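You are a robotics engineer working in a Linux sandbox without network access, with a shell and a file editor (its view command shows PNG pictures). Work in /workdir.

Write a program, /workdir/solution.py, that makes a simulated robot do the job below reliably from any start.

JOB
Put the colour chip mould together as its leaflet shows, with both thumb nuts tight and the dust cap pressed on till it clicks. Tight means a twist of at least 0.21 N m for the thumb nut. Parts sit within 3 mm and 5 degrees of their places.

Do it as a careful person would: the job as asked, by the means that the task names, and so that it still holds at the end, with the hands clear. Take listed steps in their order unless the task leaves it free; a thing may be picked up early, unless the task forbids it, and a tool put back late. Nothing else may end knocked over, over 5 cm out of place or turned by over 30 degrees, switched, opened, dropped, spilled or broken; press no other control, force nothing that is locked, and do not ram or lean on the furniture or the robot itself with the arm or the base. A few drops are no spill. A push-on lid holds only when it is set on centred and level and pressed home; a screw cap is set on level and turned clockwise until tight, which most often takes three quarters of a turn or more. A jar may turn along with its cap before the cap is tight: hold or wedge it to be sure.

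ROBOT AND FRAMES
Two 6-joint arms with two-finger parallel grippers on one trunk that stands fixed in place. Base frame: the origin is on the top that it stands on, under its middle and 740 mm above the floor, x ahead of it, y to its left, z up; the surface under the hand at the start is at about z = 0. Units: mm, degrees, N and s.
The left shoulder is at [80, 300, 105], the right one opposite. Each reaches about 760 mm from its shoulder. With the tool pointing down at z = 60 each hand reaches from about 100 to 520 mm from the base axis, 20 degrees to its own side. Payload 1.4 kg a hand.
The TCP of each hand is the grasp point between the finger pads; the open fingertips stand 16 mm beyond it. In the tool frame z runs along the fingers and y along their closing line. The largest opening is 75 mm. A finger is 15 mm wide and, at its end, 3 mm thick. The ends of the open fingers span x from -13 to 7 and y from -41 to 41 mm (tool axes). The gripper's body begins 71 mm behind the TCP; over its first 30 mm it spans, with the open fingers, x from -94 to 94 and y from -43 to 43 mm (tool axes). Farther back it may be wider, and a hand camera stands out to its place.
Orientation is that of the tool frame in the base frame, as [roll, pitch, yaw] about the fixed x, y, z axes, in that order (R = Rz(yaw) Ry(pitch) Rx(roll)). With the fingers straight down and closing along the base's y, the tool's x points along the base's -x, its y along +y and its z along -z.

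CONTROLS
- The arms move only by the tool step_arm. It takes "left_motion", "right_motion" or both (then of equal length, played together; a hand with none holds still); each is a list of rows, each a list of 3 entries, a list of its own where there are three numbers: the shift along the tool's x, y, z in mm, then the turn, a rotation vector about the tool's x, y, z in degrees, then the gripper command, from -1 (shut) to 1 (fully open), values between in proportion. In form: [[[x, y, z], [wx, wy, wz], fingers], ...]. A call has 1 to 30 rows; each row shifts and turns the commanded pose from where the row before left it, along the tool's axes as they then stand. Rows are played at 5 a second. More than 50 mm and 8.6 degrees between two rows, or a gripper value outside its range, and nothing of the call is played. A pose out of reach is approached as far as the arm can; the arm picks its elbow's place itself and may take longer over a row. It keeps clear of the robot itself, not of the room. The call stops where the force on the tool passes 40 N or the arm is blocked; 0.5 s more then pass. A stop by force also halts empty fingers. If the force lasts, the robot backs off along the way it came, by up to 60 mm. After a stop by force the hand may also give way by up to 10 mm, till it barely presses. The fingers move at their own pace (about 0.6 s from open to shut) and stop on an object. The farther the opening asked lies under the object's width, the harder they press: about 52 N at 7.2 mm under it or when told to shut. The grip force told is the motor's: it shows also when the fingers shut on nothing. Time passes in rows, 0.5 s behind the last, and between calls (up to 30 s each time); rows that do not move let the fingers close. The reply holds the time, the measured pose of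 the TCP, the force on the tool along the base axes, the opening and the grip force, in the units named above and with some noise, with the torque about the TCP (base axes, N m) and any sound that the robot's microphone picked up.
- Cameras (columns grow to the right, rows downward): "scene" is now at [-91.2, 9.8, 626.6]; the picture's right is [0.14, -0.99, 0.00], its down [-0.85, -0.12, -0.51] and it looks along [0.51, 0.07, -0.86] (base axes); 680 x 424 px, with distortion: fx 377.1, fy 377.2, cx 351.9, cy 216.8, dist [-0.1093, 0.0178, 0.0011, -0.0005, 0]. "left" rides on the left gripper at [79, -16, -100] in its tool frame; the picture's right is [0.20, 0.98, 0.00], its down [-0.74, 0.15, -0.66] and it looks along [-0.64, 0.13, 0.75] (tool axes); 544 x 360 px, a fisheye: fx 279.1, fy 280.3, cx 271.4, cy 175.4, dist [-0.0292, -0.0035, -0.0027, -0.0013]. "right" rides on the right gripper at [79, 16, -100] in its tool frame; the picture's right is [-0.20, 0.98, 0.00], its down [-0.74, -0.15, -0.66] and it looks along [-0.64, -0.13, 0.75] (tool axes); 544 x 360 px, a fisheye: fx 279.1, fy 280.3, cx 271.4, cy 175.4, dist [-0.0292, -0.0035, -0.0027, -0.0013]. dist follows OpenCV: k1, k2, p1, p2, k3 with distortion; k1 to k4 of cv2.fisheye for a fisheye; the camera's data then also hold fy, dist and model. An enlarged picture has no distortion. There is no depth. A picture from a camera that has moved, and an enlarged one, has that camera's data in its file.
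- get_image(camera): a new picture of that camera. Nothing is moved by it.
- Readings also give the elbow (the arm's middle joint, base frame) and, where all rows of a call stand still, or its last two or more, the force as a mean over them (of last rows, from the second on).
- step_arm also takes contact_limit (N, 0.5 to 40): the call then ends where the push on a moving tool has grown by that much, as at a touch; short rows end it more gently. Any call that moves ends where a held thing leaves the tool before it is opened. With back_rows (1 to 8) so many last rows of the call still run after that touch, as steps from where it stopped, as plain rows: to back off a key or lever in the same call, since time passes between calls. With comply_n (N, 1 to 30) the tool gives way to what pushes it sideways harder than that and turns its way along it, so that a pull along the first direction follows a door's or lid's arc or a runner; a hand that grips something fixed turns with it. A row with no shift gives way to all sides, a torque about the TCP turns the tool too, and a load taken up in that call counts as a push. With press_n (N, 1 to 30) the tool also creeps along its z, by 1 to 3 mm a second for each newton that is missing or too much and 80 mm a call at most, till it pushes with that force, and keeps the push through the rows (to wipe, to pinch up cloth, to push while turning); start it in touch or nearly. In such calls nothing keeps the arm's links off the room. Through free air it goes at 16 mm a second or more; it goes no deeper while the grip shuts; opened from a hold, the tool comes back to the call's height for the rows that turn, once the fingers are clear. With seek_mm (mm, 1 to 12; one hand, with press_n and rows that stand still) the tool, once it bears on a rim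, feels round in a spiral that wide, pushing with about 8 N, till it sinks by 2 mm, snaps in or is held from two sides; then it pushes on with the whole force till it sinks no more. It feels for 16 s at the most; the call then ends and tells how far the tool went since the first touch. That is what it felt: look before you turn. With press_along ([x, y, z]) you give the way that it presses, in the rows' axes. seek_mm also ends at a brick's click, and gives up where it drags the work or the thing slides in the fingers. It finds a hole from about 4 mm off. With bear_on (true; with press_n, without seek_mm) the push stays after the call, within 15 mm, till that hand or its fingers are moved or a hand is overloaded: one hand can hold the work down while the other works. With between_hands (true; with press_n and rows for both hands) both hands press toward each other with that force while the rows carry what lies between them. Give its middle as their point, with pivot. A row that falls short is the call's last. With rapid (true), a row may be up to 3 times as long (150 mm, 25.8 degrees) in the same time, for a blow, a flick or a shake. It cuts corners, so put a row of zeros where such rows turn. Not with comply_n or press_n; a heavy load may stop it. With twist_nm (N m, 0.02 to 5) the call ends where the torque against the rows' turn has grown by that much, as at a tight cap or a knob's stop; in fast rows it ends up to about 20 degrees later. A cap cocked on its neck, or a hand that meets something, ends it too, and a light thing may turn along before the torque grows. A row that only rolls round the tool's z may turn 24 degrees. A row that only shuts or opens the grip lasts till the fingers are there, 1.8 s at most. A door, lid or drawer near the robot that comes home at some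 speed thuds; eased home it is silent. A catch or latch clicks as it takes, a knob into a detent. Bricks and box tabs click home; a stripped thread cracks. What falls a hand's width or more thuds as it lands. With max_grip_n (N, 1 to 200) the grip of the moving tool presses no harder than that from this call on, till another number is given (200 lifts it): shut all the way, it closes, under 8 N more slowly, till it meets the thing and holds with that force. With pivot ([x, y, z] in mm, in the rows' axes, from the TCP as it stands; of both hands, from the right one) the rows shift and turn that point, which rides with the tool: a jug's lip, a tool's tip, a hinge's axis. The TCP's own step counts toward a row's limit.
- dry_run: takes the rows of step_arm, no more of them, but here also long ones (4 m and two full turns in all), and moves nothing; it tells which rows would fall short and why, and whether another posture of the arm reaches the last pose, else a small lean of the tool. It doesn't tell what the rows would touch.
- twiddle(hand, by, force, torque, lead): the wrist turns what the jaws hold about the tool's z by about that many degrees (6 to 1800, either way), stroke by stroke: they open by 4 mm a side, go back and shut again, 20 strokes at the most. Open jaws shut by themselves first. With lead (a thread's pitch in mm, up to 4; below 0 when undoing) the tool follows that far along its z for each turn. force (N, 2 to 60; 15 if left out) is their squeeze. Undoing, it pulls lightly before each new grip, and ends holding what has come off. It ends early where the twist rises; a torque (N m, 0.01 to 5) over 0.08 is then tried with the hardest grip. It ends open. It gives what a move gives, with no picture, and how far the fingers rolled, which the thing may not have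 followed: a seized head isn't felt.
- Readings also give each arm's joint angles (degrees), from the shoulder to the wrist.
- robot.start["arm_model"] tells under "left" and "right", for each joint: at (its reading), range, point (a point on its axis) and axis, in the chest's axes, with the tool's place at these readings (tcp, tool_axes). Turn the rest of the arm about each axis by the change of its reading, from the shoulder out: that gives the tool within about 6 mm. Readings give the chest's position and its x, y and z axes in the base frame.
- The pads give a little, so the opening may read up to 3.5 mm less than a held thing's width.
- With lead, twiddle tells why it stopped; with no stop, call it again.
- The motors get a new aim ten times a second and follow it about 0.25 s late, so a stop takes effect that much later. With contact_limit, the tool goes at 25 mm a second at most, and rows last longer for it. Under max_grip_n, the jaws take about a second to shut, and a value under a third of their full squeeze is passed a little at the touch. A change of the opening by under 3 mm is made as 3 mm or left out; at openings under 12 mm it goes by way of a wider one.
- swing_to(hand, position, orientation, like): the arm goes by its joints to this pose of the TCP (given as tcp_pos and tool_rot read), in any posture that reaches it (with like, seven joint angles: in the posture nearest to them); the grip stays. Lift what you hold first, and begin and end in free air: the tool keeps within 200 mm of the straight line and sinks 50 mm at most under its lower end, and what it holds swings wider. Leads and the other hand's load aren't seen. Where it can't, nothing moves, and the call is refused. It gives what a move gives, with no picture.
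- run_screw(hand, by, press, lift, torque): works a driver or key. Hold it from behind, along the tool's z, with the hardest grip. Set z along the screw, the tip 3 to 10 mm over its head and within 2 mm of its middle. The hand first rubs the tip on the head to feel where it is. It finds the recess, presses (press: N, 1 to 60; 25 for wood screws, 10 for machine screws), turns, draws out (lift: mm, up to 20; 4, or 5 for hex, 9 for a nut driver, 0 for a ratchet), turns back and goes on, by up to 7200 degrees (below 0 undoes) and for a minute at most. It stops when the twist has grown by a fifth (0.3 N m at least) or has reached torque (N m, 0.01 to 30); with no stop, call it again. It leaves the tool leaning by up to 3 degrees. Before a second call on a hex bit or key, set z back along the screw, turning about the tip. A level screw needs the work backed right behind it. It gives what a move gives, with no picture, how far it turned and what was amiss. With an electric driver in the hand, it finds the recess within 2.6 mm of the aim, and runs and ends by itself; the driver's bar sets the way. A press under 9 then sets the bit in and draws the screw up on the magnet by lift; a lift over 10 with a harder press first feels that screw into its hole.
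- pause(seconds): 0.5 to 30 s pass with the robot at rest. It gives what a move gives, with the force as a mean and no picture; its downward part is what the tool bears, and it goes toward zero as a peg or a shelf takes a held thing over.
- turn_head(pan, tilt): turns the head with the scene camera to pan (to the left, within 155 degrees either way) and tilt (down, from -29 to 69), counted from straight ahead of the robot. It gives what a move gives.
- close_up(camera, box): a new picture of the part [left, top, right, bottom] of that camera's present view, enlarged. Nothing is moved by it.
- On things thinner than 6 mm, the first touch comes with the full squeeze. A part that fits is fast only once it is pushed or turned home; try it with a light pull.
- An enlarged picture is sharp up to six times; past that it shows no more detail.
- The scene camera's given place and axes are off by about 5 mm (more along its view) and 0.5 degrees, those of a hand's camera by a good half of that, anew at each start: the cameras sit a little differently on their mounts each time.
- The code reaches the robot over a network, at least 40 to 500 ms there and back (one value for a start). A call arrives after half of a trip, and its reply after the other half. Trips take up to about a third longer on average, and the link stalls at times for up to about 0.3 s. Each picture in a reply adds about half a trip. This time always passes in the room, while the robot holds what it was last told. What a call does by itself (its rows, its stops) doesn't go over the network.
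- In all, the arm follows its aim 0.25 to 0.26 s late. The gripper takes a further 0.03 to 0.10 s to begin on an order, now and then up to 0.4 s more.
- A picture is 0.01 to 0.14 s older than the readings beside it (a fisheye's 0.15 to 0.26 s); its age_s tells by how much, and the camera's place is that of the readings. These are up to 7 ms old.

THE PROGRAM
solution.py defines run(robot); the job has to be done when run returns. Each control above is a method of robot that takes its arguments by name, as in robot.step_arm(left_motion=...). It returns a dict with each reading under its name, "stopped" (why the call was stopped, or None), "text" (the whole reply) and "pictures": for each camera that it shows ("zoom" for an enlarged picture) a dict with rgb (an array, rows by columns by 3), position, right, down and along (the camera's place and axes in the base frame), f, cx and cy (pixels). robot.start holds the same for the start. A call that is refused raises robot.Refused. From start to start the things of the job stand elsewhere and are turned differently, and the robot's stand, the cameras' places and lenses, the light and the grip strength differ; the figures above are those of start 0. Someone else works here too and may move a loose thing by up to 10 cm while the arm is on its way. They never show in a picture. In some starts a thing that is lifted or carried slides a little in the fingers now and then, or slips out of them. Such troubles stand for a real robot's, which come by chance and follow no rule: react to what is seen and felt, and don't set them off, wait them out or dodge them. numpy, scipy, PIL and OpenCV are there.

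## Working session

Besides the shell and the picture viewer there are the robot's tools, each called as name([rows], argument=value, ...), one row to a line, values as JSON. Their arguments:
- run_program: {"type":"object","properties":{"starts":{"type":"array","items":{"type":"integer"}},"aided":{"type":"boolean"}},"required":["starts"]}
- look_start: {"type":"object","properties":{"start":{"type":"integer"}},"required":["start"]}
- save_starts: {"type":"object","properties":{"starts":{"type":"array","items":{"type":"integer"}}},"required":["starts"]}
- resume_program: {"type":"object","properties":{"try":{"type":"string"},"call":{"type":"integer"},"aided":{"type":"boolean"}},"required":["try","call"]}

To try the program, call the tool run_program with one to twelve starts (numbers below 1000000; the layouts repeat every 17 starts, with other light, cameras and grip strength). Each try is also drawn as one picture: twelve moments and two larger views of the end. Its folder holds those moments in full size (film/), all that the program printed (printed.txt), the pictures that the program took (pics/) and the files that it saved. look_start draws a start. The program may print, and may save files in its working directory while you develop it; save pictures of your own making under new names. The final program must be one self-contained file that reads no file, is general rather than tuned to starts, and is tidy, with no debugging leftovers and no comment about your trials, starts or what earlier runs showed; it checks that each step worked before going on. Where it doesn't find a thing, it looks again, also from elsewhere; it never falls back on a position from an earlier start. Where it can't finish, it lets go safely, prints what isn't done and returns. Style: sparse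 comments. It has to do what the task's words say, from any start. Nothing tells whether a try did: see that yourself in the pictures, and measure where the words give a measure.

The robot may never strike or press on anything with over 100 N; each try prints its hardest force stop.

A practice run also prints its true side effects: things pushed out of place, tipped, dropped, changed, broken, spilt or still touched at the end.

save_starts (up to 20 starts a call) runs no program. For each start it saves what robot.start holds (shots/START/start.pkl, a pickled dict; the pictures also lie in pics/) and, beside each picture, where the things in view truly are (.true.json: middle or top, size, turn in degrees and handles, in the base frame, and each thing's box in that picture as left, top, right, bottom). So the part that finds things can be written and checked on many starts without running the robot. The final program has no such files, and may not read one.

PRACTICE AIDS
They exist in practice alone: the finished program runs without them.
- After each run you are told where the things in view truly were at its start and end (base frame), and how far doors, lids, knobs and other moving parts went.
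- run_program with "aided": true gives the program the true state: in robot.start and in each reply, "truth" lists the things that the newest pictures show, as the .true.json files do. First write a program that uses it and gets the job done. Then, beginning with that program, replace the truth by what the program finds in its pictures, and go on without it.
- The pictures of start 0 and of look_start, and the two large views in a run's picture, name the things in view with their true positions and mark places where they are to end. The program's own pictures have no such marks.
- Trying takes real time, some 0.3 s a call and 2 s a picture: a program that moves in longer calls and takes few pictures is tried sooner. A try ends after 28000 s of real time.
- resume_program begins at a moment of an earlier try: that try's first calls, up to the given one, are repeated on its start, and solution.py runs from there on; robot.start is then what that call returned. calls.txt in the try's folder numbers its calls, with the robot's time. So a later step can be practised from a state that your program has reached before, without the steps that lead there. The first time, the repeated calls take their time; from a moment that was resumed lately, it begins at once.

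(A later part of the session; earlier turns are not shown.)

```bash
cd /workdir; cat runs/026_start37/printed.txt | head -12; cat src/a_geom.py src/b_parts.py
```

```text
left [134.2 211.   78. ]
 .   .   no  no  no  no  no  no  OK  OK  OK  OK  OK  OK  no  no  no  no  no  OK  OK  OK  OK  OK  OK  no  no  no  no  no  .   .   .   .   .   .  
 .   .   99  99  21  19  18  19  18  15  12  10  19  99  99  99  99  99  99  25  15  17  17  17  18  21  99  99  99  99  .   .   .   .   .   .  
right [134.2 211.   78. ]
 .   .   .   .   .   .   .   .   .   .   .   .   .   .   .   .   .   .   .   .   .   .   .   .   .   .   .   .   .   .   .   .   .   .   .   .  
 .   .   .   .   .   .   .   .   .   .   .   .   .   .   .   .   .   .   .   .   .   .   .   .   .   .   .   .   .   .   .   .   .   .   .   .  
left [142.9  51.2  78.5]
 OK  OK  OK  OK  OK  OK  OK  OK  OK  OK  OK  OK  .   .   .   .   .   .   .   .   .   .   .   OK  OK  OK  OK  OK  OK  OK  OK  OK  OK  OK  OK  OK 
  1   3   7  12  23  25  20  18  19  23  23  13  .   .   .   .   .   .   .   .   .   .   .    8  13  14  15  19  15   8   3   0   0   0   0   0 
right [142.9  51.2  78.5]
 .   .   .   .   .   .   .   OK  OK  OK  OK  OK  OK  OK  OK  OK  OK  OK  OK  OK  OK  OK  OK  OK  OK  OK  OK  OK  OK  OK  OK  OK  .   .   .   .  
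 .   .   .   .   .   .   .   18  19  23  23  13   5   2   1   0   0   0   0   0   3   8  16  20  16  14  13   7   3   0   0   0  .   .   .   .  
"""Assembles the colour chip mould with two arms, guided by edge models of its parts.

Poses are 4 x 4 matrices in mm; angles are degrees. A twist is (shift, turn) in a pose's own axes.
"""
from collections import Counter
from functools import lru_cache

import cv2
import numpy as np
from scipy.spatial import ConvexHull
from scipy.spatial.transform import Rotation

norm = np.linalg.norm
UP = np.array([0.0, 0.0, 1.0])


class Failed(Exception):
    """A step did not work."""


# ---------------------------------------------------------------- geometry

def turn(vector):
    return cv2.Rodrigues(np.radians(np.asarray(vector, float)))[0]


def turn_of(R):
    return Rotation.from_matrix(R).as_rotvec(degrees=True)


def pose(p=(0, 0, 0), R=np.eye(3)):
    T = np.eye(4)
    T[:3, :3], T[:3, 3] = R, p
    return T


def spin(x=0.0, y=0.0, z=0.0):
    return pose(R=turn([x, y, z]))


def shift(x=0.0, y=0.0, z=0.0):
    return pose((x, y, z))


def raised(T, by):
    return shift(z=by) @ T


def drawn_back(T, by):
    """A tool's pose, raised in the plane between its fingers."""
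    return pose(by * unit(UP - T[2, 1] * T[:3, 1])) @ T


def inv(T):
    return pose(-T[:3, :3].T @ T[:3, 3], T[:3, :3].T)


def apply(T, X):
    return np.asarray(X, float) @ T[:3, :3].T + T[:3, 3]


def moved(T, twist):
    return T @ pose(twist[:3], turn(twist[3:]))


def twist_to(A, B):
    D = inv(A) @ B
    return np.r_[D[:3, 3], turn_of(D[:3, :3])]


def unit(v):
    return v / (norm(v, axis=-1, keepdims=True) + 1e-12)


def angle(a, b):
    return np.degrees(np.arctan2(norm(np.cross(a, b)), np.dot(a, b)))


def swing(a, b):
    """The shortest turn that takes direction a to direction b."""
    return turn(unit(np.cross(a, b)) * angle(a, b))


def corners(low, high):
    return np.array([[x, y, z] for x in (low[0], high[0]) for y in (low[1], high[1])
                     for z in (low[2], high[2])], float)


def ring(x, y, z, r, n):
    a = np.arange(n) * 2 * np.pi / n
    return np.column_stack([x + r * np.cos(a), y + r * np.sin(a), np.full(n, float(z))])


def block(low, high):
    return Solid(corners(low, high))


class Solid:
    """A convex body."""

    def __init__(self, points):
        hull = ConvexHull(points)
        self.points = hull.points[hull.vertices]
        self.planes = np.unique(hull.equations.round(4), axis=0)
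        self.middle = (self.points.min(0) + self.points.max(0)) / 2
        self.radius = norm(self.points - self.middle, axis=1).max()
        pairs = {(min(a, b), max(a, b)) for face in hull.simplices for a, b in zip(face, np.roll(face, 1))}
        skin = np.vstack([np.linspace(hull.points[a], hull.points[b], 12) for a, b in pairs])
        cells = np.round(skin / max(3.0, self.radius / 8))
        self.skin = np.vstack([self.points, skin[np.unique(cells, axis=0, return_index=True)[1]]])

    def distance(self, X):
        return (X @ self.planes[:, :3].T + self.planes[:, 3]).max(1)

    def hides(self, eye, X, grow):
        """Which of the points X lie behind this body, seen from eye."""
        gap = self.planes[:, :3] @ eye + self.planes[:, 3] - grow
        rate = (X - eye) @ self.planes[:, :3].T + 1e-9
        at = -gap / rate
        enter = np.where(rate < 0, at, 0).max(1)
        return (enter > 0) & (enter < np.where(rate < 0, 1, at).min(1, initial=1))


class Shape:
    """The edges that a thing shows and the convex bodies that it is made of."""

    def __init__(self, step=1.0, solids=()):
        self.step = step
        self.edges = np.zeros((0, 7))
        self.walls = []
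        self.solids = list(solids)

    def path(self, points, weight=1.0):
        points = np.asarray(points, float)
            n = max(1, round(norm(b - a) / self.step))
            X = a + np.outer((np.arange(n) + 0.5) / n, b - a)
            self.edges = np.r_[self.edges, np.c_[X, np.tile(np.r_[unit(b - a), weight], (n, 1))]]
        return self

    def frame(self, x, y, z, weight=1.0, at=(0, 0)):
        return self.path(np.add([(x, y, z), (-x, y, z), (-x, -y, z), (x, -y, z), (x, y, z)], (*at, 0)), weight)

    def circle(self, r, z, x=0.0, y=0.0, weight=1.0):
        n = max(20, round(2 * np.pi * r / self.step))
        X = ring(x, y, z, r, n)
        self.edges = np.r_[self.edges, np.c_[X, np.cross(UP, X - (x, y, z)) / r, np.full(n, weight)]]
        return self

    def box(self, x, y, low, high, foot=1.0, at=(0, 0)):
        points = corners((-x, -y, low), (x, y, high)) + (*at, 0)
        self.solids.append(Solid(points))
        for post in points.reshape(4, 2, 3):
            self.path(post, foot)
        return self.frame(x, y, high, 1.0, at).frame(x, y, low, foot, at)

    def lathe(self, profile, x=0.0, y=0.0):
        """A convex turned body; profile lists (radius, height, weight of that rim)."""
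        self.solids.append(Solid(np.vstack([ring(x, y, z, r, 24) for r, z, _ in profile])))
        for r, z, weight in profile:
            if weight:
                self.circle(r, z, x, y, weight)
        for (r, z, _), (r2, z2, _) in zip(profile, profile[1:]):
            if r == r2:
                self.walls.append((x, y, r, z, z2))
        return self

    def join(self, other, T):
        rows = other.edges.copy()
        rows[:, :3], rows[:, 3:6] = apply(T, rows[:, :3]), rows[:, 3:6] @ T[:3, :3].T
        rows[:, 6] *= other.step / self.step
        self.edges = np.r_[self.edges, rows]
        self.solids += [Solid(apply(T, solid.points)) for solid in other.solids]
        return self

    def outline(self, eye):
        """Rows of point, direction and weight for the edges that are seen from eye."""
        rows = [self.edges]
        for x, y, r, low, high in self.walls:
            far = np.hypot(eye[0] - x, eye[1] - y)
            if far > r:
                n = max(2, round((high - low) / self.step))
                z = low + (np.arange(n) + 0.5) * (high - low) / n
                for side in (-1, 1):
                    a = np.arctan2(eye[1] - y, eye[0] - x) + side * np.arccos(r / far)
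                    row = np.tile([x + r * np.cos(a), y + r * np.sin(a), 0, 0, 0, 1, 1], (n, 1))
                    row[:, 2] = z
                    rows.append(row)
        rows = np.vstack(rows)
        for solid in self.solids:
            rows = rows[~solid.hides(eye, rows[:, :3], -0.1)]
        return rows

    @property
    def points(self):
        return np.vstack([solid.points for solid in self.solids])


def gap(a, A, b, B, limit):
    """The distance between shapes a and b at poses A and B, or the limit if it is more."""
    there, back = inv(B) @ A, inv(A) @ B
    middles, radii = apply(there, [s.middle for s in a.solids]), np.array([s.radius for s in a.solids])
    for other in b.solids:
        for i in np.flatnonzero(other.distance(middles) - radii < limit):
            solid = a.solids[i]
            limit = min(limit, other.distance(apply(there, solid.skin)).min(),
                        solid.distance(apply(back, other.skin)).min())
    return limit


# ---------------------------------------------------------------- the kit

BOARD_TOP = 8.0
PAD = np.array([-1.0, 0.0, 16.0])   # middle of the fingertips' end, in the tool's frame


class Kind:
    """A kind of thing, with the turns that leave it alike, the ways it may lie and the ways to grip it.

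    A grip pinches the part at a height on its axis, with the fingertips a bite beyond that point.
    """

    def __init__(self, name, colour, shape, twins=(), turned=False, heights=(0,), bites=(0,), axes=(1,), count=1):
        self.name, self.colour, self.shape, self.turned, self.count = name, colour, shape, turned, count
        self.squeeze = 12 if colour == 'red' else 200
        self.half = shape.points.max(0)
        self.radius = norm(shape.points, axis=1).max()
        twins = [np.eye(4), *twins]
        self.alike = np.array([T @ spin(z=a) for T in twins for a in range(0, 360 if turned else 1, 15)])
        self.faces = [np.eye(4), spin(y=90), spin(y=180)]
        if turned:
            self.faces = self.faces[:4 - len(twins)]
            tilts = [(0, 1), (25, 8), (55, 14), (90, 20), (125, 14), (155, 8), (180, 1)][:10 - 3 * len(twins)]
            ways = [(1, 1, lean, height, bite) for lean in np.arange(-142.5, 143, 7.5) for height in heights
                    for bite in bites if bite >= 2 or np.abs(turn([0, lean, 0])[0, ::2]) @ (5.1, bite) > 2.8]
            ways += [(2, 1, 0, 0, bite) for bite in bites if bite >= 2]
            attitudes = [spin(z=360 * i / n) @ spin(y=tilt) for tilt, n in tilts for i in range(n)]
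        else:
            self.faces += [spin(x=90), spin(y=-90), spin(x=-90)][:5 - 2 * len(twins)]
            self.faces = self.faces if len(axes) > 1 else self.faces[:1]
            ways = [(axis, side, lean, 0, bite) for axis in axes for side in (1, -1)
                    for lean in (np.arange(-180, 180, 7.5) if len(axes) > 1 else range(-28, 29, 4)) for bite in bites]
            attitudes = [spin(z=a) @ face for face in self.faces
                         for a in np.arange(0, 360 if len(axes) > 1 else 180, 400 / self.radius)]
        self.stances = [raised(T, -self.bottom(T)) for T in attitudes]
        self.grips = np.array([self.grip(*way) for way in ways])
        self.widths = np.array([2 * self.half[way[0]] for way in ways])
        self.flaws = np.array([0.35 * (max(bites) - bite) + 0.15 * abs(height - heights[0]) + 2 * (axis == 2)
                               for axis, _, _, height, bite in ways])

    @staticmethod
    def grip(axis, side, lean, height, bite):
        closing = side * np.eye(3)[axis]
        along = -UP if axis < 2 else np.eye(3)[0]
        R = np.column_stack([np.cross(closing, along), closing, along])
        return pose(height * UP, R) @ spin(y=lean) @ pose(bite * UP - PAD)

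    def turn_between(self, A, B):
        """The angle between two poses of such a part, apart from turns that leave it alike."""
        D = inv(A) @ B @ self.alike
        cosine = D[:, 2, 2] if self.turned else (np.trace(D, axis1=1, axis2=2) - 2) / 2
        return np.degrees(np.arccos(min(1, cosine.max())))

    def bottom(self, T):
        return apply(T, self.shape.points)[:, 2].min()


def board_shape():
    shape = Shape(4.0).box(150, 320, 0, BOARD_TOP, 0).box(15, 95, BOARD_TOP, 20, 0.5, (85, 200))
    shape.box(20, 20, BOARD_TOP, 22, 0.5, (87, -155))
    shape.solids += [block((42, y - 4, BOARD_TOP), (108, y + 4, 16)) for y in (18, -58)]
    return shape


def leaflet_shape():
    lean = spin(y=30)
    shape = Shape(4.0, [Solid(apply(lean, corners((0, -210, -2), (4, 210, 305))))])
    for y in (-210, -203, -101, 0, 101, 203, 210):
        shape.path(apply(lean, [(0, y, 8), (0, y, 180)]), 0.5)
    for z in (0, 7, 96):
        shape.path(apply(lean, [(0, -203, z), (0, 203, z)]))
    return shape


def stand_shape():
    """The head's pole and the feet of the arms."""
    shape = Shape(4.0).lathe([(42, 60, 0), (42, 300, 0)]).lathe([(54, 0, 0), (42, 60, 0)])
    for y in (-300, 300):
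        shape.lathe([(42, 0, 0), (42, 55, 0), (60, 80, 0), (60, 140, 0)], 60, y)
        shape.solids.append(block((24, y - 100, 0), (96, y + 100, 3)))
    return shape


def bolster_shape():
    shape = Shape(2.0).box(95, 38, -22, 0, 0.3).frame(47.1, 21.8, 0)
    for k in (-1, 1):
        shape.circle(6.6, 0, 58 * k, -16 * k).lathe([(4, 0, 0), (4, 45.3, 0.3), (3, 46.3, 1)], 80 * k)
    return shape


def plate_shape():
    shape = Shape(2.0).box(95, 26, -7, 7, 0.3).circle(7.5, 7)
    for k in (-1, 1):
        shape.circle(6.6, 7, 58 * k, -16 * k).circle(5, 7, 80 * k).circle(6, 7, 37.3 * k, 11 * k)
    return shape


def runner_shape():
    shape = Shape(1.0, [block((-10, -21, -13), (10, 21, 10)), block((-10, 3.2, 10), (10, 21, 13)),
                        block((-10, -21, 10), (10, -3.2, 13))]).frame(10, 21, -13)
    for k in (-1, 1):
        shape.path([(-10, 3.2 * k, 13), (-10, 21 * k, 13), (10, 21 * k, 13), (10, 3.2 * k, 13)])
        shape.path([(-10, 3.2 * k, 13), (10, 3.2 * k, 13)], 1.5)
        shape.path([(10 * k, -3.2, 13), (10 * k, -3.2, 10), (10 * k, 3.2, 10), (10 * k, 3.2, 13)], 2)
        for side in (-1, 1):
            shape.path([(10 * k, 21 * side, -13), (10 * k, 21 * side, 13)])
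    return shape


def insert_shape():
    shape = Shape(1.0).box(18, 21, -13, 13).frame(13.9, 18.2, 13, 0.1, (2.1, 0)).circle(5.25, 11.5, 9.3, 11, 2.5)
    shape.path([(-18, -2, 13), (-18, -2, 12), (-18, 2, 12), (-18, 2, 13)], 3)
    shape.solids = [block((-18, -21, -13), (18, 21, 11.5)), block((-18, 18.2, 11.5), (18, 21, 13)),
                    block((-18, -21, 11.5), (18, -18.2, 13))]
    return shape


def pin_shape(r, h, bevel):
    return Shape(0.5).lathe([(r - bevel, -h, 1), (r, bevel - h, 1), (r, h - bevel, 1), (r - bevel, h, 1)])


STAND = Kind('stand', None, stand_shape())
BOARD = Kind('kit board', 'blue', board_shape())
LEAFLET = Kind('leaflet', None, leaflet_shape())
FINGERS, CLOTH = (Kind(name, None, Shape(1.0, [block((0, 0, 0), (1, 1, 1))])) for name in ('fingers', 'cloth'))
BOLSTER = Kind('bolster', 'steel', bolster_shape(), [spin(z=180)])
RUNNER = Kind('runner block', 'black', runner_shape(), [spin(z=180)], bites=(-2.5, 2, 6), axes=(0, 1, 2))
INSERT = Kind('cavity insert', 'brass', insert_shape(), bites=(-2.5, 2, 6), axes=(0, 1, 2), count=2)
CORE_PIN = Kind('core pin', 'black', pin_shape(4.9, 14.5, 1.4), [spin(x=180)], True,
                heights=(2, 6, 9.5), bites=(0, 1.5, 3, 4.5, 7), count=2)
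GUIDE_PIN = Kind('guide pin', 'steel', pin_shape(5.9, 21, 1.7), [spin(x=180)], True,
                 heights=(5, 11, 16), bites=(1, 2.2, 3.5, 5, 8), count=2)
PLATE = Kind('top plate', 'steel', plate_shape(), [spin(z=180)], bites=(5, 10))
NUT = Kind('thumb nut', 'black', Shape(0.7).lathe([(9.1, -9, 1), (9.1, -2.9, 0)])
           .lathe([(13.6, -2.9, 1), (13.6, 8, 0), (12.9, 9, 1)]).circle(4.2, 9).circle(4.2, -9),
           turned=True, heights=(3,), bites=(4, 7, 9.5), count=2)
BUSH = Kind('sprue bush', 'steel', Shape(0.7).lathe([(5.4, -17, 0.5), (6.8, -15.6, 0.5), (6.8, -3.2, 0)])
            .lathe([(12, -3.2, 1), (12, 15.5, 1), (10.5, 17, 1)]),
            turned=True, heights=(7,), bites=(4, 7.5))
RING = Kind('locating ring', 'orange', Shape(1.0).lathe([(22, -5.5, 1), (22, 4.7, 1), (21.2, 5.5, 1)])
            .circle(13.4, 5.5).circle(13, -5.5), [spin(x=180)], True, bites=(2, 3.8))
CAP = Kind('dust cap', 'red', Shape(1.0).lathe([(15, -8, 1), (15, 6.5, 1), (13.5, 8, 1)]).circle(12, -8),
           turned=True, bites=(3, 6))
UPPER_ARM = Shape(4.0).lathe([(30, -55, 0), (62, -20, 0), (62, 264, 0)])
PARTS = (PLATE, INSERT, RING, CAP, RUNNER, NUT, BUSH, GUIDE_PIN, CORE_PIN)


@lru_cache(None)
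def hand_shape(opening, side):
    """The hand in the tool's frame: two fingers, the body, the wrist and the camera."""
    z = np.array([16, 14.5, 7, 0, -6, -12, -30, -50, -70])
    front = np.array([5.2, 6.6, 7.2, 7.2, 7.3, 7.3, 9.2, 9.9, 11])
    back = np.array([-5, -6.9, -13.7, -19.4, -23, -27.9, -42.5, -53.4, -80])
    outer = opening / 2 + np.array([0, 2, 3, 4.2, 5.2, 6.1, 12.2, 20.1, 21])
    inner = opening / 2 + 0.04 * np.maximum(0, -6 - z)
    shape = Shape(1.0)
    for k in (-1, 1):
        shape.path(np.c_[front, k * outer, z][:-1])
        if opening > 30:
            shape.path(np.r_[[(front[0], k * inner[0], z[0])], np.c_[back, k * inner, z][:-1]])
        for part in (slice(0, 6), slice(5, 9)):
            shape.solids.append(Solid(np.vstack([np.c_[x, k * y, z][part] for x in (front, back)
                                                 for y in (inner, outer)])))
    shape.solids += [block((-108, -46, -110), (18, 46, -66)), block((-85, -40, -205), (-3, 40, -110)),
                     block((0, -16 * side - 20, -135), (99, -16 * side + 20, -82))]
    return shape
```

```bash
cd /workdir; cat src/e_arm.py src/f_plan.py
```

```text
# ---------------------------------------------------------------- the arms

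class Chain:
    """Kinematics of one arm, from the robot's own model of it."""

    def __init__(self, model, chest):
        real = norm(model['axis'], axis=1) > 0.5
        self.at, self.range, self.point, self.axis = (np.array(model[key], float)[real]
                                                      for key in ('at', 'range', 'point', 'axis'))
        self.point, self.axis = self.point + chest, unit(self.axis)
        self.home = pose(np.add(model['tcp'], chest),
                         Rotation.from_matrix(np.transpose(model['tool_axes'])).as_matrix())
        wrist = self.point[5] + self.axis[5] * ((self.point[4] - self.point[5]) @ self.axis[5])
        self.wrist = apply(inv(self.home), wrist)
        self.links = norm(np.diff([*self.point[1:4], wrist], axis=0), axis=1)
        self.offset = norm((self.point[1] - self.point[0])[:2])
        at = self.angles(self.home)
        self.sign = np.sign(np.diag([self.angles(self.tool(self.at + d)) - at for d in np.eye(6)]))
        self.zero = self.at - self.sign * at
        self.range[2, 0] = self.zero[2] + 22

    def frames(self, q):
        """The tool's pose, a point on each joint and each joint's axis."""
        T, points, axes = np.eye(4), [], []
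        for point, axis, by in zip(self.point, self.axis, q - self.at):
            points.append(apply(T, point))
            axes.append(T[:3, :3] @ axis)
            R = turn(axis * by)
            T = T @ pose(point - R @ point, R)
        return T @ self.home, np.array(points), np.array(axes)

    def tool(self, q):
        return self.frames(q)[0]

    def angles(self, T):
        upper, fore, hand = self.links
        x, z = T[..., :3, 0], T[..., :3, 2]
        W = T[..., :3, 3] + T[..., :3, :3] @ self.wrist - (*self.point[0, :2], self.point[1, 2])
        out = unit(W * (1, 1, 0))
        pitch = np.arctan2((z * out).sum(-1), z[..., 2]) % (2 * np.pi)
        r = (W * out).sum(-1) - self.offset - hand * np.sin(pitch)
        h = W[..., 2] - hand * np.cos(pitch)
        c = (r * r + h * h - upper ** 2 - fore ** 2) / (2 * upper * fore)
        elbow = np.where(c < 1, np.arccos(np.clip(c, -1, 1)), 1 - c)
        shoulder = np.arctan2(r, h) - np.arctan2(fore * np.sin(elbow), upper + fore * np.cos(elbow))
        ahead = out * np.cos(pitch)[..., None] - UP * np.sin(pitch)[..., None]
        return np.degrees(np.stack([
            np.arctan2(W[..., 1], W[..., 0]), shoulder, elbow, pitch - shoulder - elbow,
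            np.arcsin(np.clip((z * np.cross(UP, out)).sum(-1), -1, 1)),
            np.arctan2((np.cross(ahead, x) * z).sum(-1), (ahead * x).sum(-1))], -1))

    def joints(self, T):
        return self.zero + self.sign * self.angles(T)

    def slack(self, q):
        return np.minimum(q - self.range[:, 0], self.range[:, 1] - q).min(-1)

    def burden(self, q):
        """Rough torque of the arm's own weight on each joint, N m."""
        T, points, axes = self.frames(q)
        middles = np.array([points[1:3].mean(0), points[2:4].mean(0), points[4], apply(T, (-35, 0, -110))])
        weights = np.array([13, 10, 7, 9]) * (np.arange(6)[:, None] <= (1, 2, 4, 5))
        levers = (weights[:, :, None] * (middles - points[:, None])).sum(1) / 1000
        return (np.cross(levers, -UP) * axes).sum(1)


class Arm:
    """An arm with its camera. T is where the tool truly is; read and aim are in the motors' terms."""
    PLAY = 0.15

    def __init__(self, robot, name, belief):
        self.robot, self.name, self.belief = robot, name, belief
        self.side = 1 if name == 'left' else -1
        self.chain = Chain(robot.start['arm_model'][name], robot.start['chest position'])
        self.offsets = belief.add(np.zeros(6), 1.5)
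        self.play = belief.add(np.zeros(6), self.PLAY)
        self.give = belief.add([0, 0.03, 0, 0.7, 0.6, 0.6], [0, 0.08, 0.12, 0.4, 0.4, 0.8])
        self.base = belief.add(np.zeros(6), [9, 3, 3, 0.5, 0.7, 0.1])
        self.slots = [*self.offsets, *self.play, *self.give, *self.base]
        self.mount = belief.add(np.zeros(6), [3, 3, 3, 0.35, 0.35, 0.35])
        self.lens_slots = [*self.slots, *self.mount]
        self.q = self.load = self.origin = None
        self.snapped = False
        self.note(robot.start)
        self.aim, self.lag, self.fingers = self.read, np.zeros(3), 1.0
        self.lens = robot.start['pictures'][name]
        self.seat = inv(self.read) @ camera_pose(self.lens)

    def note(self, reply):
        position, rot, self.opening = (reply[f'{self.name}_{key}'] for key in ('tcp_pos', 'tool_rot', 'opening'))
        self.reply = reply
        self.snapped |= any(word in str(reply.get('heard')) for word in ('snap', 'click'))
        self.stand(pose(position, Rotation.from_euler('xyz', rot, degrees=True).as_matrix()))

    def stand(self, read):
        before = self.q
        self.read, self.q = read, self.chain.joints(read)
        self.torques = self.chain.burden(self.q)
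        self.rest = inv(self.chain.tool(self.q)) @ self.read
        if before is not None:
            keep = np.exp(-np.abs(self.q - before) / 8)
            self.belief.fade(self.play, keep, np.diag(self.PLAY ** 2 * (1 - keep ** 2)))

    def footing(self, x):
        foot = pose(self.chain.point[0])
        return moved(foot, x[self.base]) @ inv(foot)

    def bend(self, x, torques):
        return x[self.offsets] + x[self.play] + x[self.give] * torques

    def pose(self, x):
        return self.footing(x) @ self.chain.tool(self.q + self.bend(x, self.torques)) @ self.rest

    @property
    def T(self):
        return self.pose(self.belief.x)

    @property
    def shape(self):
        return hand_shape(round(self.opening), self.side)

    def bodies(self):
        """Corners of convex bodies that hold the links and the hand."""
        joints, ball = self.chain.frames(self.q)[1], corners([-42] * 3, [42] * 3)
        return ([np.r_[a + ball, b + ball] for a, b in zip(joints[1:4], joints[2:5])]
                + [apply(self.T, solid.points) for solid in self.shape.solids])

    def eye(self, x, lens=None):
        return moved(self.pose(x) @ self.seat, x[self.mount])

    def joints(self, T):
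        """About the joint readings at which the tool truly stands at T; takes arrays of poses too."""
        x = self.belief.x
        return self.chain.joints(inv(self.footing(x)) @ T) - x[self.offsets]

    def tool(self, q):
        x = self.belief.x
        return self.footing(x) @ self.chain.tool(q + x[self.offsets])

    def reading(self, T):
        """What the motors read when the tool truly stands at T."""
        x = self.belief.x
        bare = inv(self.footing(x)) @ T
        q = self.chain.joints(bare)
        rest = inv(self.chain.tool(q)) @ bare
        return self.chain.tool(q - self.bend(x, self.chain.burden(q - x[self.offsets]))) @ rest

    def can(self, legs, *poses):
        """Whether the robot finds these legs, and then these poses, in reach and clear of itself."""
        way = sum(legs, [])[::-1]
        aims = [self.aim, *map(self.reading, [*way[::len(way) // (30 - len(poses)) + 1][::-1], *poses])]
        rows = [[*twist_to(a, b).reshape(2, 3).tolist(), self.fingers] for a, b in zip(aims, aims[1:])]
        return 'short' not in self.robot.dry_run(**{self.name + '_motion': rows})['text']

    def play_rows(self, rows, **options):
        self.note(self.robot.step_arm(**{self.name + '_motion': rows}, **options))

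    def follow(self, aims, step=25.0, still=1, **options):
        """Plays rows through these aims; raises Failed if the arm is stopped."""
        rows, marks, at = [], [], self.aim
        for aim in aims:
            way, start = twist_to(at, aim), at
            n = int(max(norm(way[:3]) / step, norm(way[3:]) / 8)) + 1
            for i in range(1, n + 1):
                to = moved(start, way * i / n)
                rows.append([*twist_to(at, to).reshape(2, 3).tolist(), self.fingers])
                marks.append(at := to)
        rows += [[[0, 0, 0], [0, 0, 0], self.fingers]] * still
        marks += [at] * still
        for i in range(0, len(rows), 30):
            self.play_rows(rows[i:i + 30], **options)
            if self.reply['stopped']:
                self.aim, self.lag = self.read, np.zeros(3)
                raise Failed(f'the {self.name} arm was stopped: {self.reply["stopped"]}')
            self.aim = marks[i:i + 30][-1]

    def trace(self, poses, step=25.0, still=1, **options):
        self.follow([pose(self.lag) @ self.reading(T) for T in poses], step, still, **options)

    def reach(self, poses, step):
        """Goes through the poses in free air and checks that the tool has come along."""
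        for _ in range(2):
            self.trace(poses, step)
            off = twist_to(self.aim, self.read)
            if norm(off[:3]) < 20 and norm(off[3:]) < 4:
                return
            self.aim, self.lag, poses = self.read, np.zeros(3), poses[-1:]
            if norm(off[:3]) > 70 or norm(off[3:]) > 20:
                break
        raise Failed(f'the {self.name} arm does not get to its goal')

    def go(self, T, within=1.0, tries=4, step=15.0):
        """Goes straight to T and makes up for sag and friction."""
        for _ in range(tries):
            self.reach([T], step)
            miss = self.reading(T)[:3, 3] - self.read[:3, 3]
            if norm(miss * (1, 1, 0.4)) < within:
                break
            self.lag = self.lag + 0.7 * miss

    def grip(self, opening, squeeze=None):
        self.fingers = float(np.clip(opening / 37.5 - 1, -1, 1))
        self.play_rows([[[0, 0, 0], [0, 0, 0], self.fingers]] * 2, **({'max_grip_n': squeeze} if squeeze else {}))

    def look(self, points):
        """An enlarged picture that holds these points, as far as the camera sees them."""
        size = np.array(self.lens['rgb'].shape[1::-1])
        uv = np.clip(to_pixels(self.lens, apply(inv(self.eye(self.belief.x)), points)), 0, size)
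        half = np.clip(np.ptp(uv, axis=0).max() / 2 + 12, 46, 165)
        middle = np.clip((uv.min(0) + uv.max(0)) / 2, half, size - half)
        reply = self.robot.close_up(camera=self.name, box=[int(v) for v in (*(middle - half), *(middle + half))])
        self.stand(camera_pose(reply['pictures']['zoom']) @ inv(self.seat))
        return View(reply['pictures']['zoom'], self)


# ---------------------------------------------------------------- planning

class Move:
    """One pick and place: the tool stands at part.T @ take, then at goal @ leave."""

    def __init__(self, arm, take, width, opening, goal, leave, seat, cost):
        self.arm, self.take, self.width, self.opening = arm, take, width, opening
        self.goal, self.leave, self.seat, self.cost = goal, leave, seat, cost


class Planner:
    """Finds the cheapest chain of grips that brings a part to a seat, by way of free spots if need be."""
    HOVER = 45.0
    REGRIP = 14.0

    def __init__(self, arms, room):
        self.arms, self.room = arms, room
        self.spurned = []   # arms and tool poses that have led to trouble

    def clearance(self, shape, T, limit, apart=()):
        limit = min(limit, apply(T, shape.points)[:, 2].min())
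        for thing in self.room():
            if thing not in apart:
                limit = gap(shape, T, thing.shape, thing.T, limit)
        return limit

    def own_cost(self, arm, tool):
        """What the hand's nearness to its upper arm and to the stand costs at this pose and above it."""
        hand, free = hand_shape(50, arm.side), 40
        for T in (tool, drawn_back(tool, self.HOVER)):
            shoulder, elbow = arm.chain.frames(arm.joints(T))[1][1:3]
            free = gap(hand, T, UPPER_ARM, pose(shoulder, swing(UP, elbow - shoulder)), free)
            free = gap(hand, T, STAND.shape, np.eye(4), free)
        return (40 - free) ** 2 / 150 if free > -22 else np.inf

    def allowed(self, arm, tool, *more):
        """Whether the robot would take the hand to this pose and on to more; near itself it is asked."""
        cost = max(self.own_cost(arm, T) for T in (tool, *more))
        legs = self.legs(arm, drawn_back(tool, self.HOVER), 12, 25)
        around = [pose(p) @ tool for p in ring(0, 0, -2, 4, 4)]
        return cost == 0 or np.isfinite(cost) and arm.can(legs, *around, *more)

    @staticmethod
    def alike(tools, T, within):
        """Which of the poses lie within so many mm and degrees of T."""
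        cosine = ((tools[..., :3, :3] * T[:3, :3]).sum((-2, -1)) - 1) / 2
        return (cosine > np.cos(np.radians(within))) & (norm(tools[..., :3, 3] - T[:3, 3], axis=-1) < within)

    def rough_costs(self, arm, tools, floor):
        """What reach, lean and nearness to the floor cost at these tool poses."""
        q = arm.joints(tools)
        slack = np.minimum(arm.chain.slack(q), arm.chain.slack(arm.joints(raised(tools, self.HOVER))) + 2)
        over = tools[:, 2, 3] - floor + np.min([(tools[:, 2, :3] @ solid.points.T).min(1)
                                                for solid in hand_shape(10, arm.side).solids], 0)
        wrist = (tools[:, :3, 3] + tools[:, :3, :3] @ arm.chain.wrist)[:, :2]
        foot = arm.chain.point[0, :2]
        along = np.clip(((wrist - foot) @ -foot) / ((wrist - foot) ** 2).sum(1), 0, 1)
        clear = ((norm(foot + along[:, None] * (wrist - foot), axis=1) > 85) & (norm(wrist - foot, axis=1) > 110)
                 & (norm(wrist - foot * (1, -1), axis=1) > 170) & (slack > 3) & (over > 0.6))
        lean = np.degrees(np.arccos(np.clip(-tools[:, 2, 2], -1, 1)))
        cost = (lean / 25) ** 2 + 25 / np.maximum(slack, 3) + 2.5 / np.maximum(over, 0.6)
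        for T in (T for other, T in self.spurned if other is arm):
            cost += 8 * self.alike(tools, T, 22)
        return np.where(clear, cost + 6 * np.abs(tools[:, 2, 1]) + 0.004 * np.abs(q[:, 5]), np.inf)

    def room_cost(self, arm, tool, width, part):
        """What the things around cost at this tool pose, and the opening that fits between them."""
        best = np.inf, 0
        for spare, extra in ((12, 0), (7, 1.5), (4.5, 4)):
            opening = min(75, round(width + spare))
            hand = hand_shape(opening, arm.side)
            if extra < best[0] and self.clearance(hand, tool, 1, [part]) > 0.4:
                near = 6 - self.clearance(hand, raised(tool, 5), 6, [part])
                best = min(best, (extra + near ** 2 / 3, opening))
        return best[0] + self.own_cost(arm, tool), best[1]

    def plan(self, part, seats, rests):
        """The first move toward a seat, if there is a way; seats and rests are poses."""
        kind = part.kind
        states = np.array([part.T, *seats, *rests])
        is_seat = (np.arange(len(states)) > 0) & (np.arange(len(states)) <= len(seats))
        poses, count = states[:, None] @ kind.alike, len(kind.grips)
        cost = self.cost_table(kind, poses, is_seat)
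        table, openings, cleared, refusals = cost.min(1), {}, set(), 0
        for _ in range(4000):
            route, total = self.cheapest(table, is_seat)
            if not route or refusals > 80:
                break
            steps = [(s, cost[s, :, w].argmin(), w) for s, w in route]
            fresh = [step for step in steps if step not in openings]
            for s, a, w in fresh or [step for step in steps if step not in cleared][:1]:
                arm, tool = self.arms[w // count], poses[s, a] @ kind.grips[w % count]
                if fresh:
                    extra, openings[s, a, w] = self.room_cost(arm, tool, kind.widths[w % count], part)
                    cost[s, a, w] += extra
                elif self.allowed(arm, tool):
                    cleared.add((s, a, w))
                else:
                    refusals += 1
                    cost[s, :, w - w % count:][:, :count] += 5 * self.alike(poses[s, :, None] @ kind.grips, tool, 10)
                    cost[s, a, w] = np.inf
                table[s] = cost[s].min(0)
            if cleared.issuperset(steps):
                (_, a, w), (s, b, _) = steps[:2]
                grip = kind.grips[w % count]
                return Move(self.arms[w // count], kind.alike[a] @ grip, kind.widths[w % count],
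                            [openings[step] for step in steps[:2]], states[s], kind.alike[b] @ grip,
                            s - 1 if is_seat[s] else None, total)

    def cost_table(self, kind, poses, is_seat):
        """Rough costs by state, by turn that leaves the part alike, and by arm and grip."""
        up = np.where(is_seat[:, None, None], kind.alike[:, 2, :3], poses[..., 2, :3])
        down, level = -up @ kind.grips[:, :3, 2].T, np.abs(up @ kind.grips[:, :3, 1].T)
        least = np.cos(np.radians(np.where(is_seat, 16, 62)))[:, None, None]
        s, a, g = np.nonzero((down > least) & (level < (0.14 if kind.turned else 0.6)))
        tools = poses[s, a] @ kind.grips[g]
        floors = np.array([kind.bottom(T) - 7 * (kind is PLATE) for T in poses[:, 0]])
        tipped = np.abs(up[:, 0]).max(1) < 0.99
        cost = np.full((*poses.shape[:2], 2 * len(kind.grips)), np.inf, np.float32)
        for i, arm in enumerate(self.arms):
            change = np.minimum(0.02 * np.abs(arm.joints(tools) - arm.q).max(1), 2) * (s == 0)
            cost[s, a, i * len(kind.grips) + g] = (self.rough_costs(arm, tools, floors[s]) + kind.flaws[g] / 2 + change
                                                   + 25 * (1 - down[s, a, g]) * is_seat[s] + 3 * tipped[s])
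        return cost

    def cheapest(self, table, is_seat):
        """The cheapest route from state 0 as (state, way of gripping) pairs, and its cost."""
        to_go, rounds = np.where(is_seat, 0, np.inf), []
        for _ in range(4):
            ends = table + to_go[:, None]
            ends[0] = np.inf
            end = ends.argmin(0)
            costs = table + ends.min(0) + self.REGRIP
            way = costs.argmin(1)
            to_go = np.where(is_seat, 0, costs.min(1))
            rounds.append((way, end))
        route, state = [], 0
        while np.isfinite(to_go[0]) and not is_seat[state]:
            way, end = rounds.pop()
            route += [(state, way[state]), (end[way[state]], way[state])]
            state = route[-1][0]
        return route, to_go[0]

    def path(self, arm, goal, least_lift=0):
        """The lowest way to the goal that keeps clear of the room and of the robot, else the nearest to that."""
        load = arm.load

        def room(T):
            free = self.clearance(arm.shape, T, 18, [load])
            if load:
                free = self.clearance(load.shape, T @ load.local, free, [load])
                free = gap(load.shape, T @ load.local, STAND.shape, np.eye(4), free)
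            return free

        need, tight = min(room(arm.T), room(goal)) - 1, []
        for lift, unfold in ((0, 0), (4, 0), (8, 0), (12, 0), (17, 0), (8, 12), (23, 0), (12, 25), (30, 0), (20, 35)):
            if lift >= least_lift:
                legs = self.legs(arm, goal, lift, unfold)
                lack = max(0, need - min(room(T) for T in sum(legs, [])))
                if not lack and arm.can(legs):
                    return legs
                tight.append((lack, legs))
        tight.sort(key=lambda way: way[0])
        return next((legs for lack, legs in tight if 0 < lack < 10 and arm.can(legs)), tight[0][1])

    def legs(self, arm, goal, lift, unfold):
        """Legs of tool poses to the goal, with the shoulder tipped back and the elbow opened on the way."""
        start, end = arm.joints(arm.T), arm.joints(goal)
        stops = [q - (0, lift, np.clip(q[2] - 100, 0, unfold), 0, 0, 0) for q in (start, end)] if lift else []
        return [self.leg(arm, a, b) for a, b in zip([start, *stops], [*stops, end])]

    @staticmethod
    def leg(arm, a, b):
        far = norm(np.diff([arm.tool(q)[:3, 3] for q in np.linspace(a, b, 5)], axis=0), axis=1).sum()
        n = int(max(far / 18, np.abs(b - a).max() / 4.5)) + 2
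        return [arm.tool(a + (b - a) * (1 - np.cos(np.pi * i / n)) / 2) for i in range(1, n + 1)]
```

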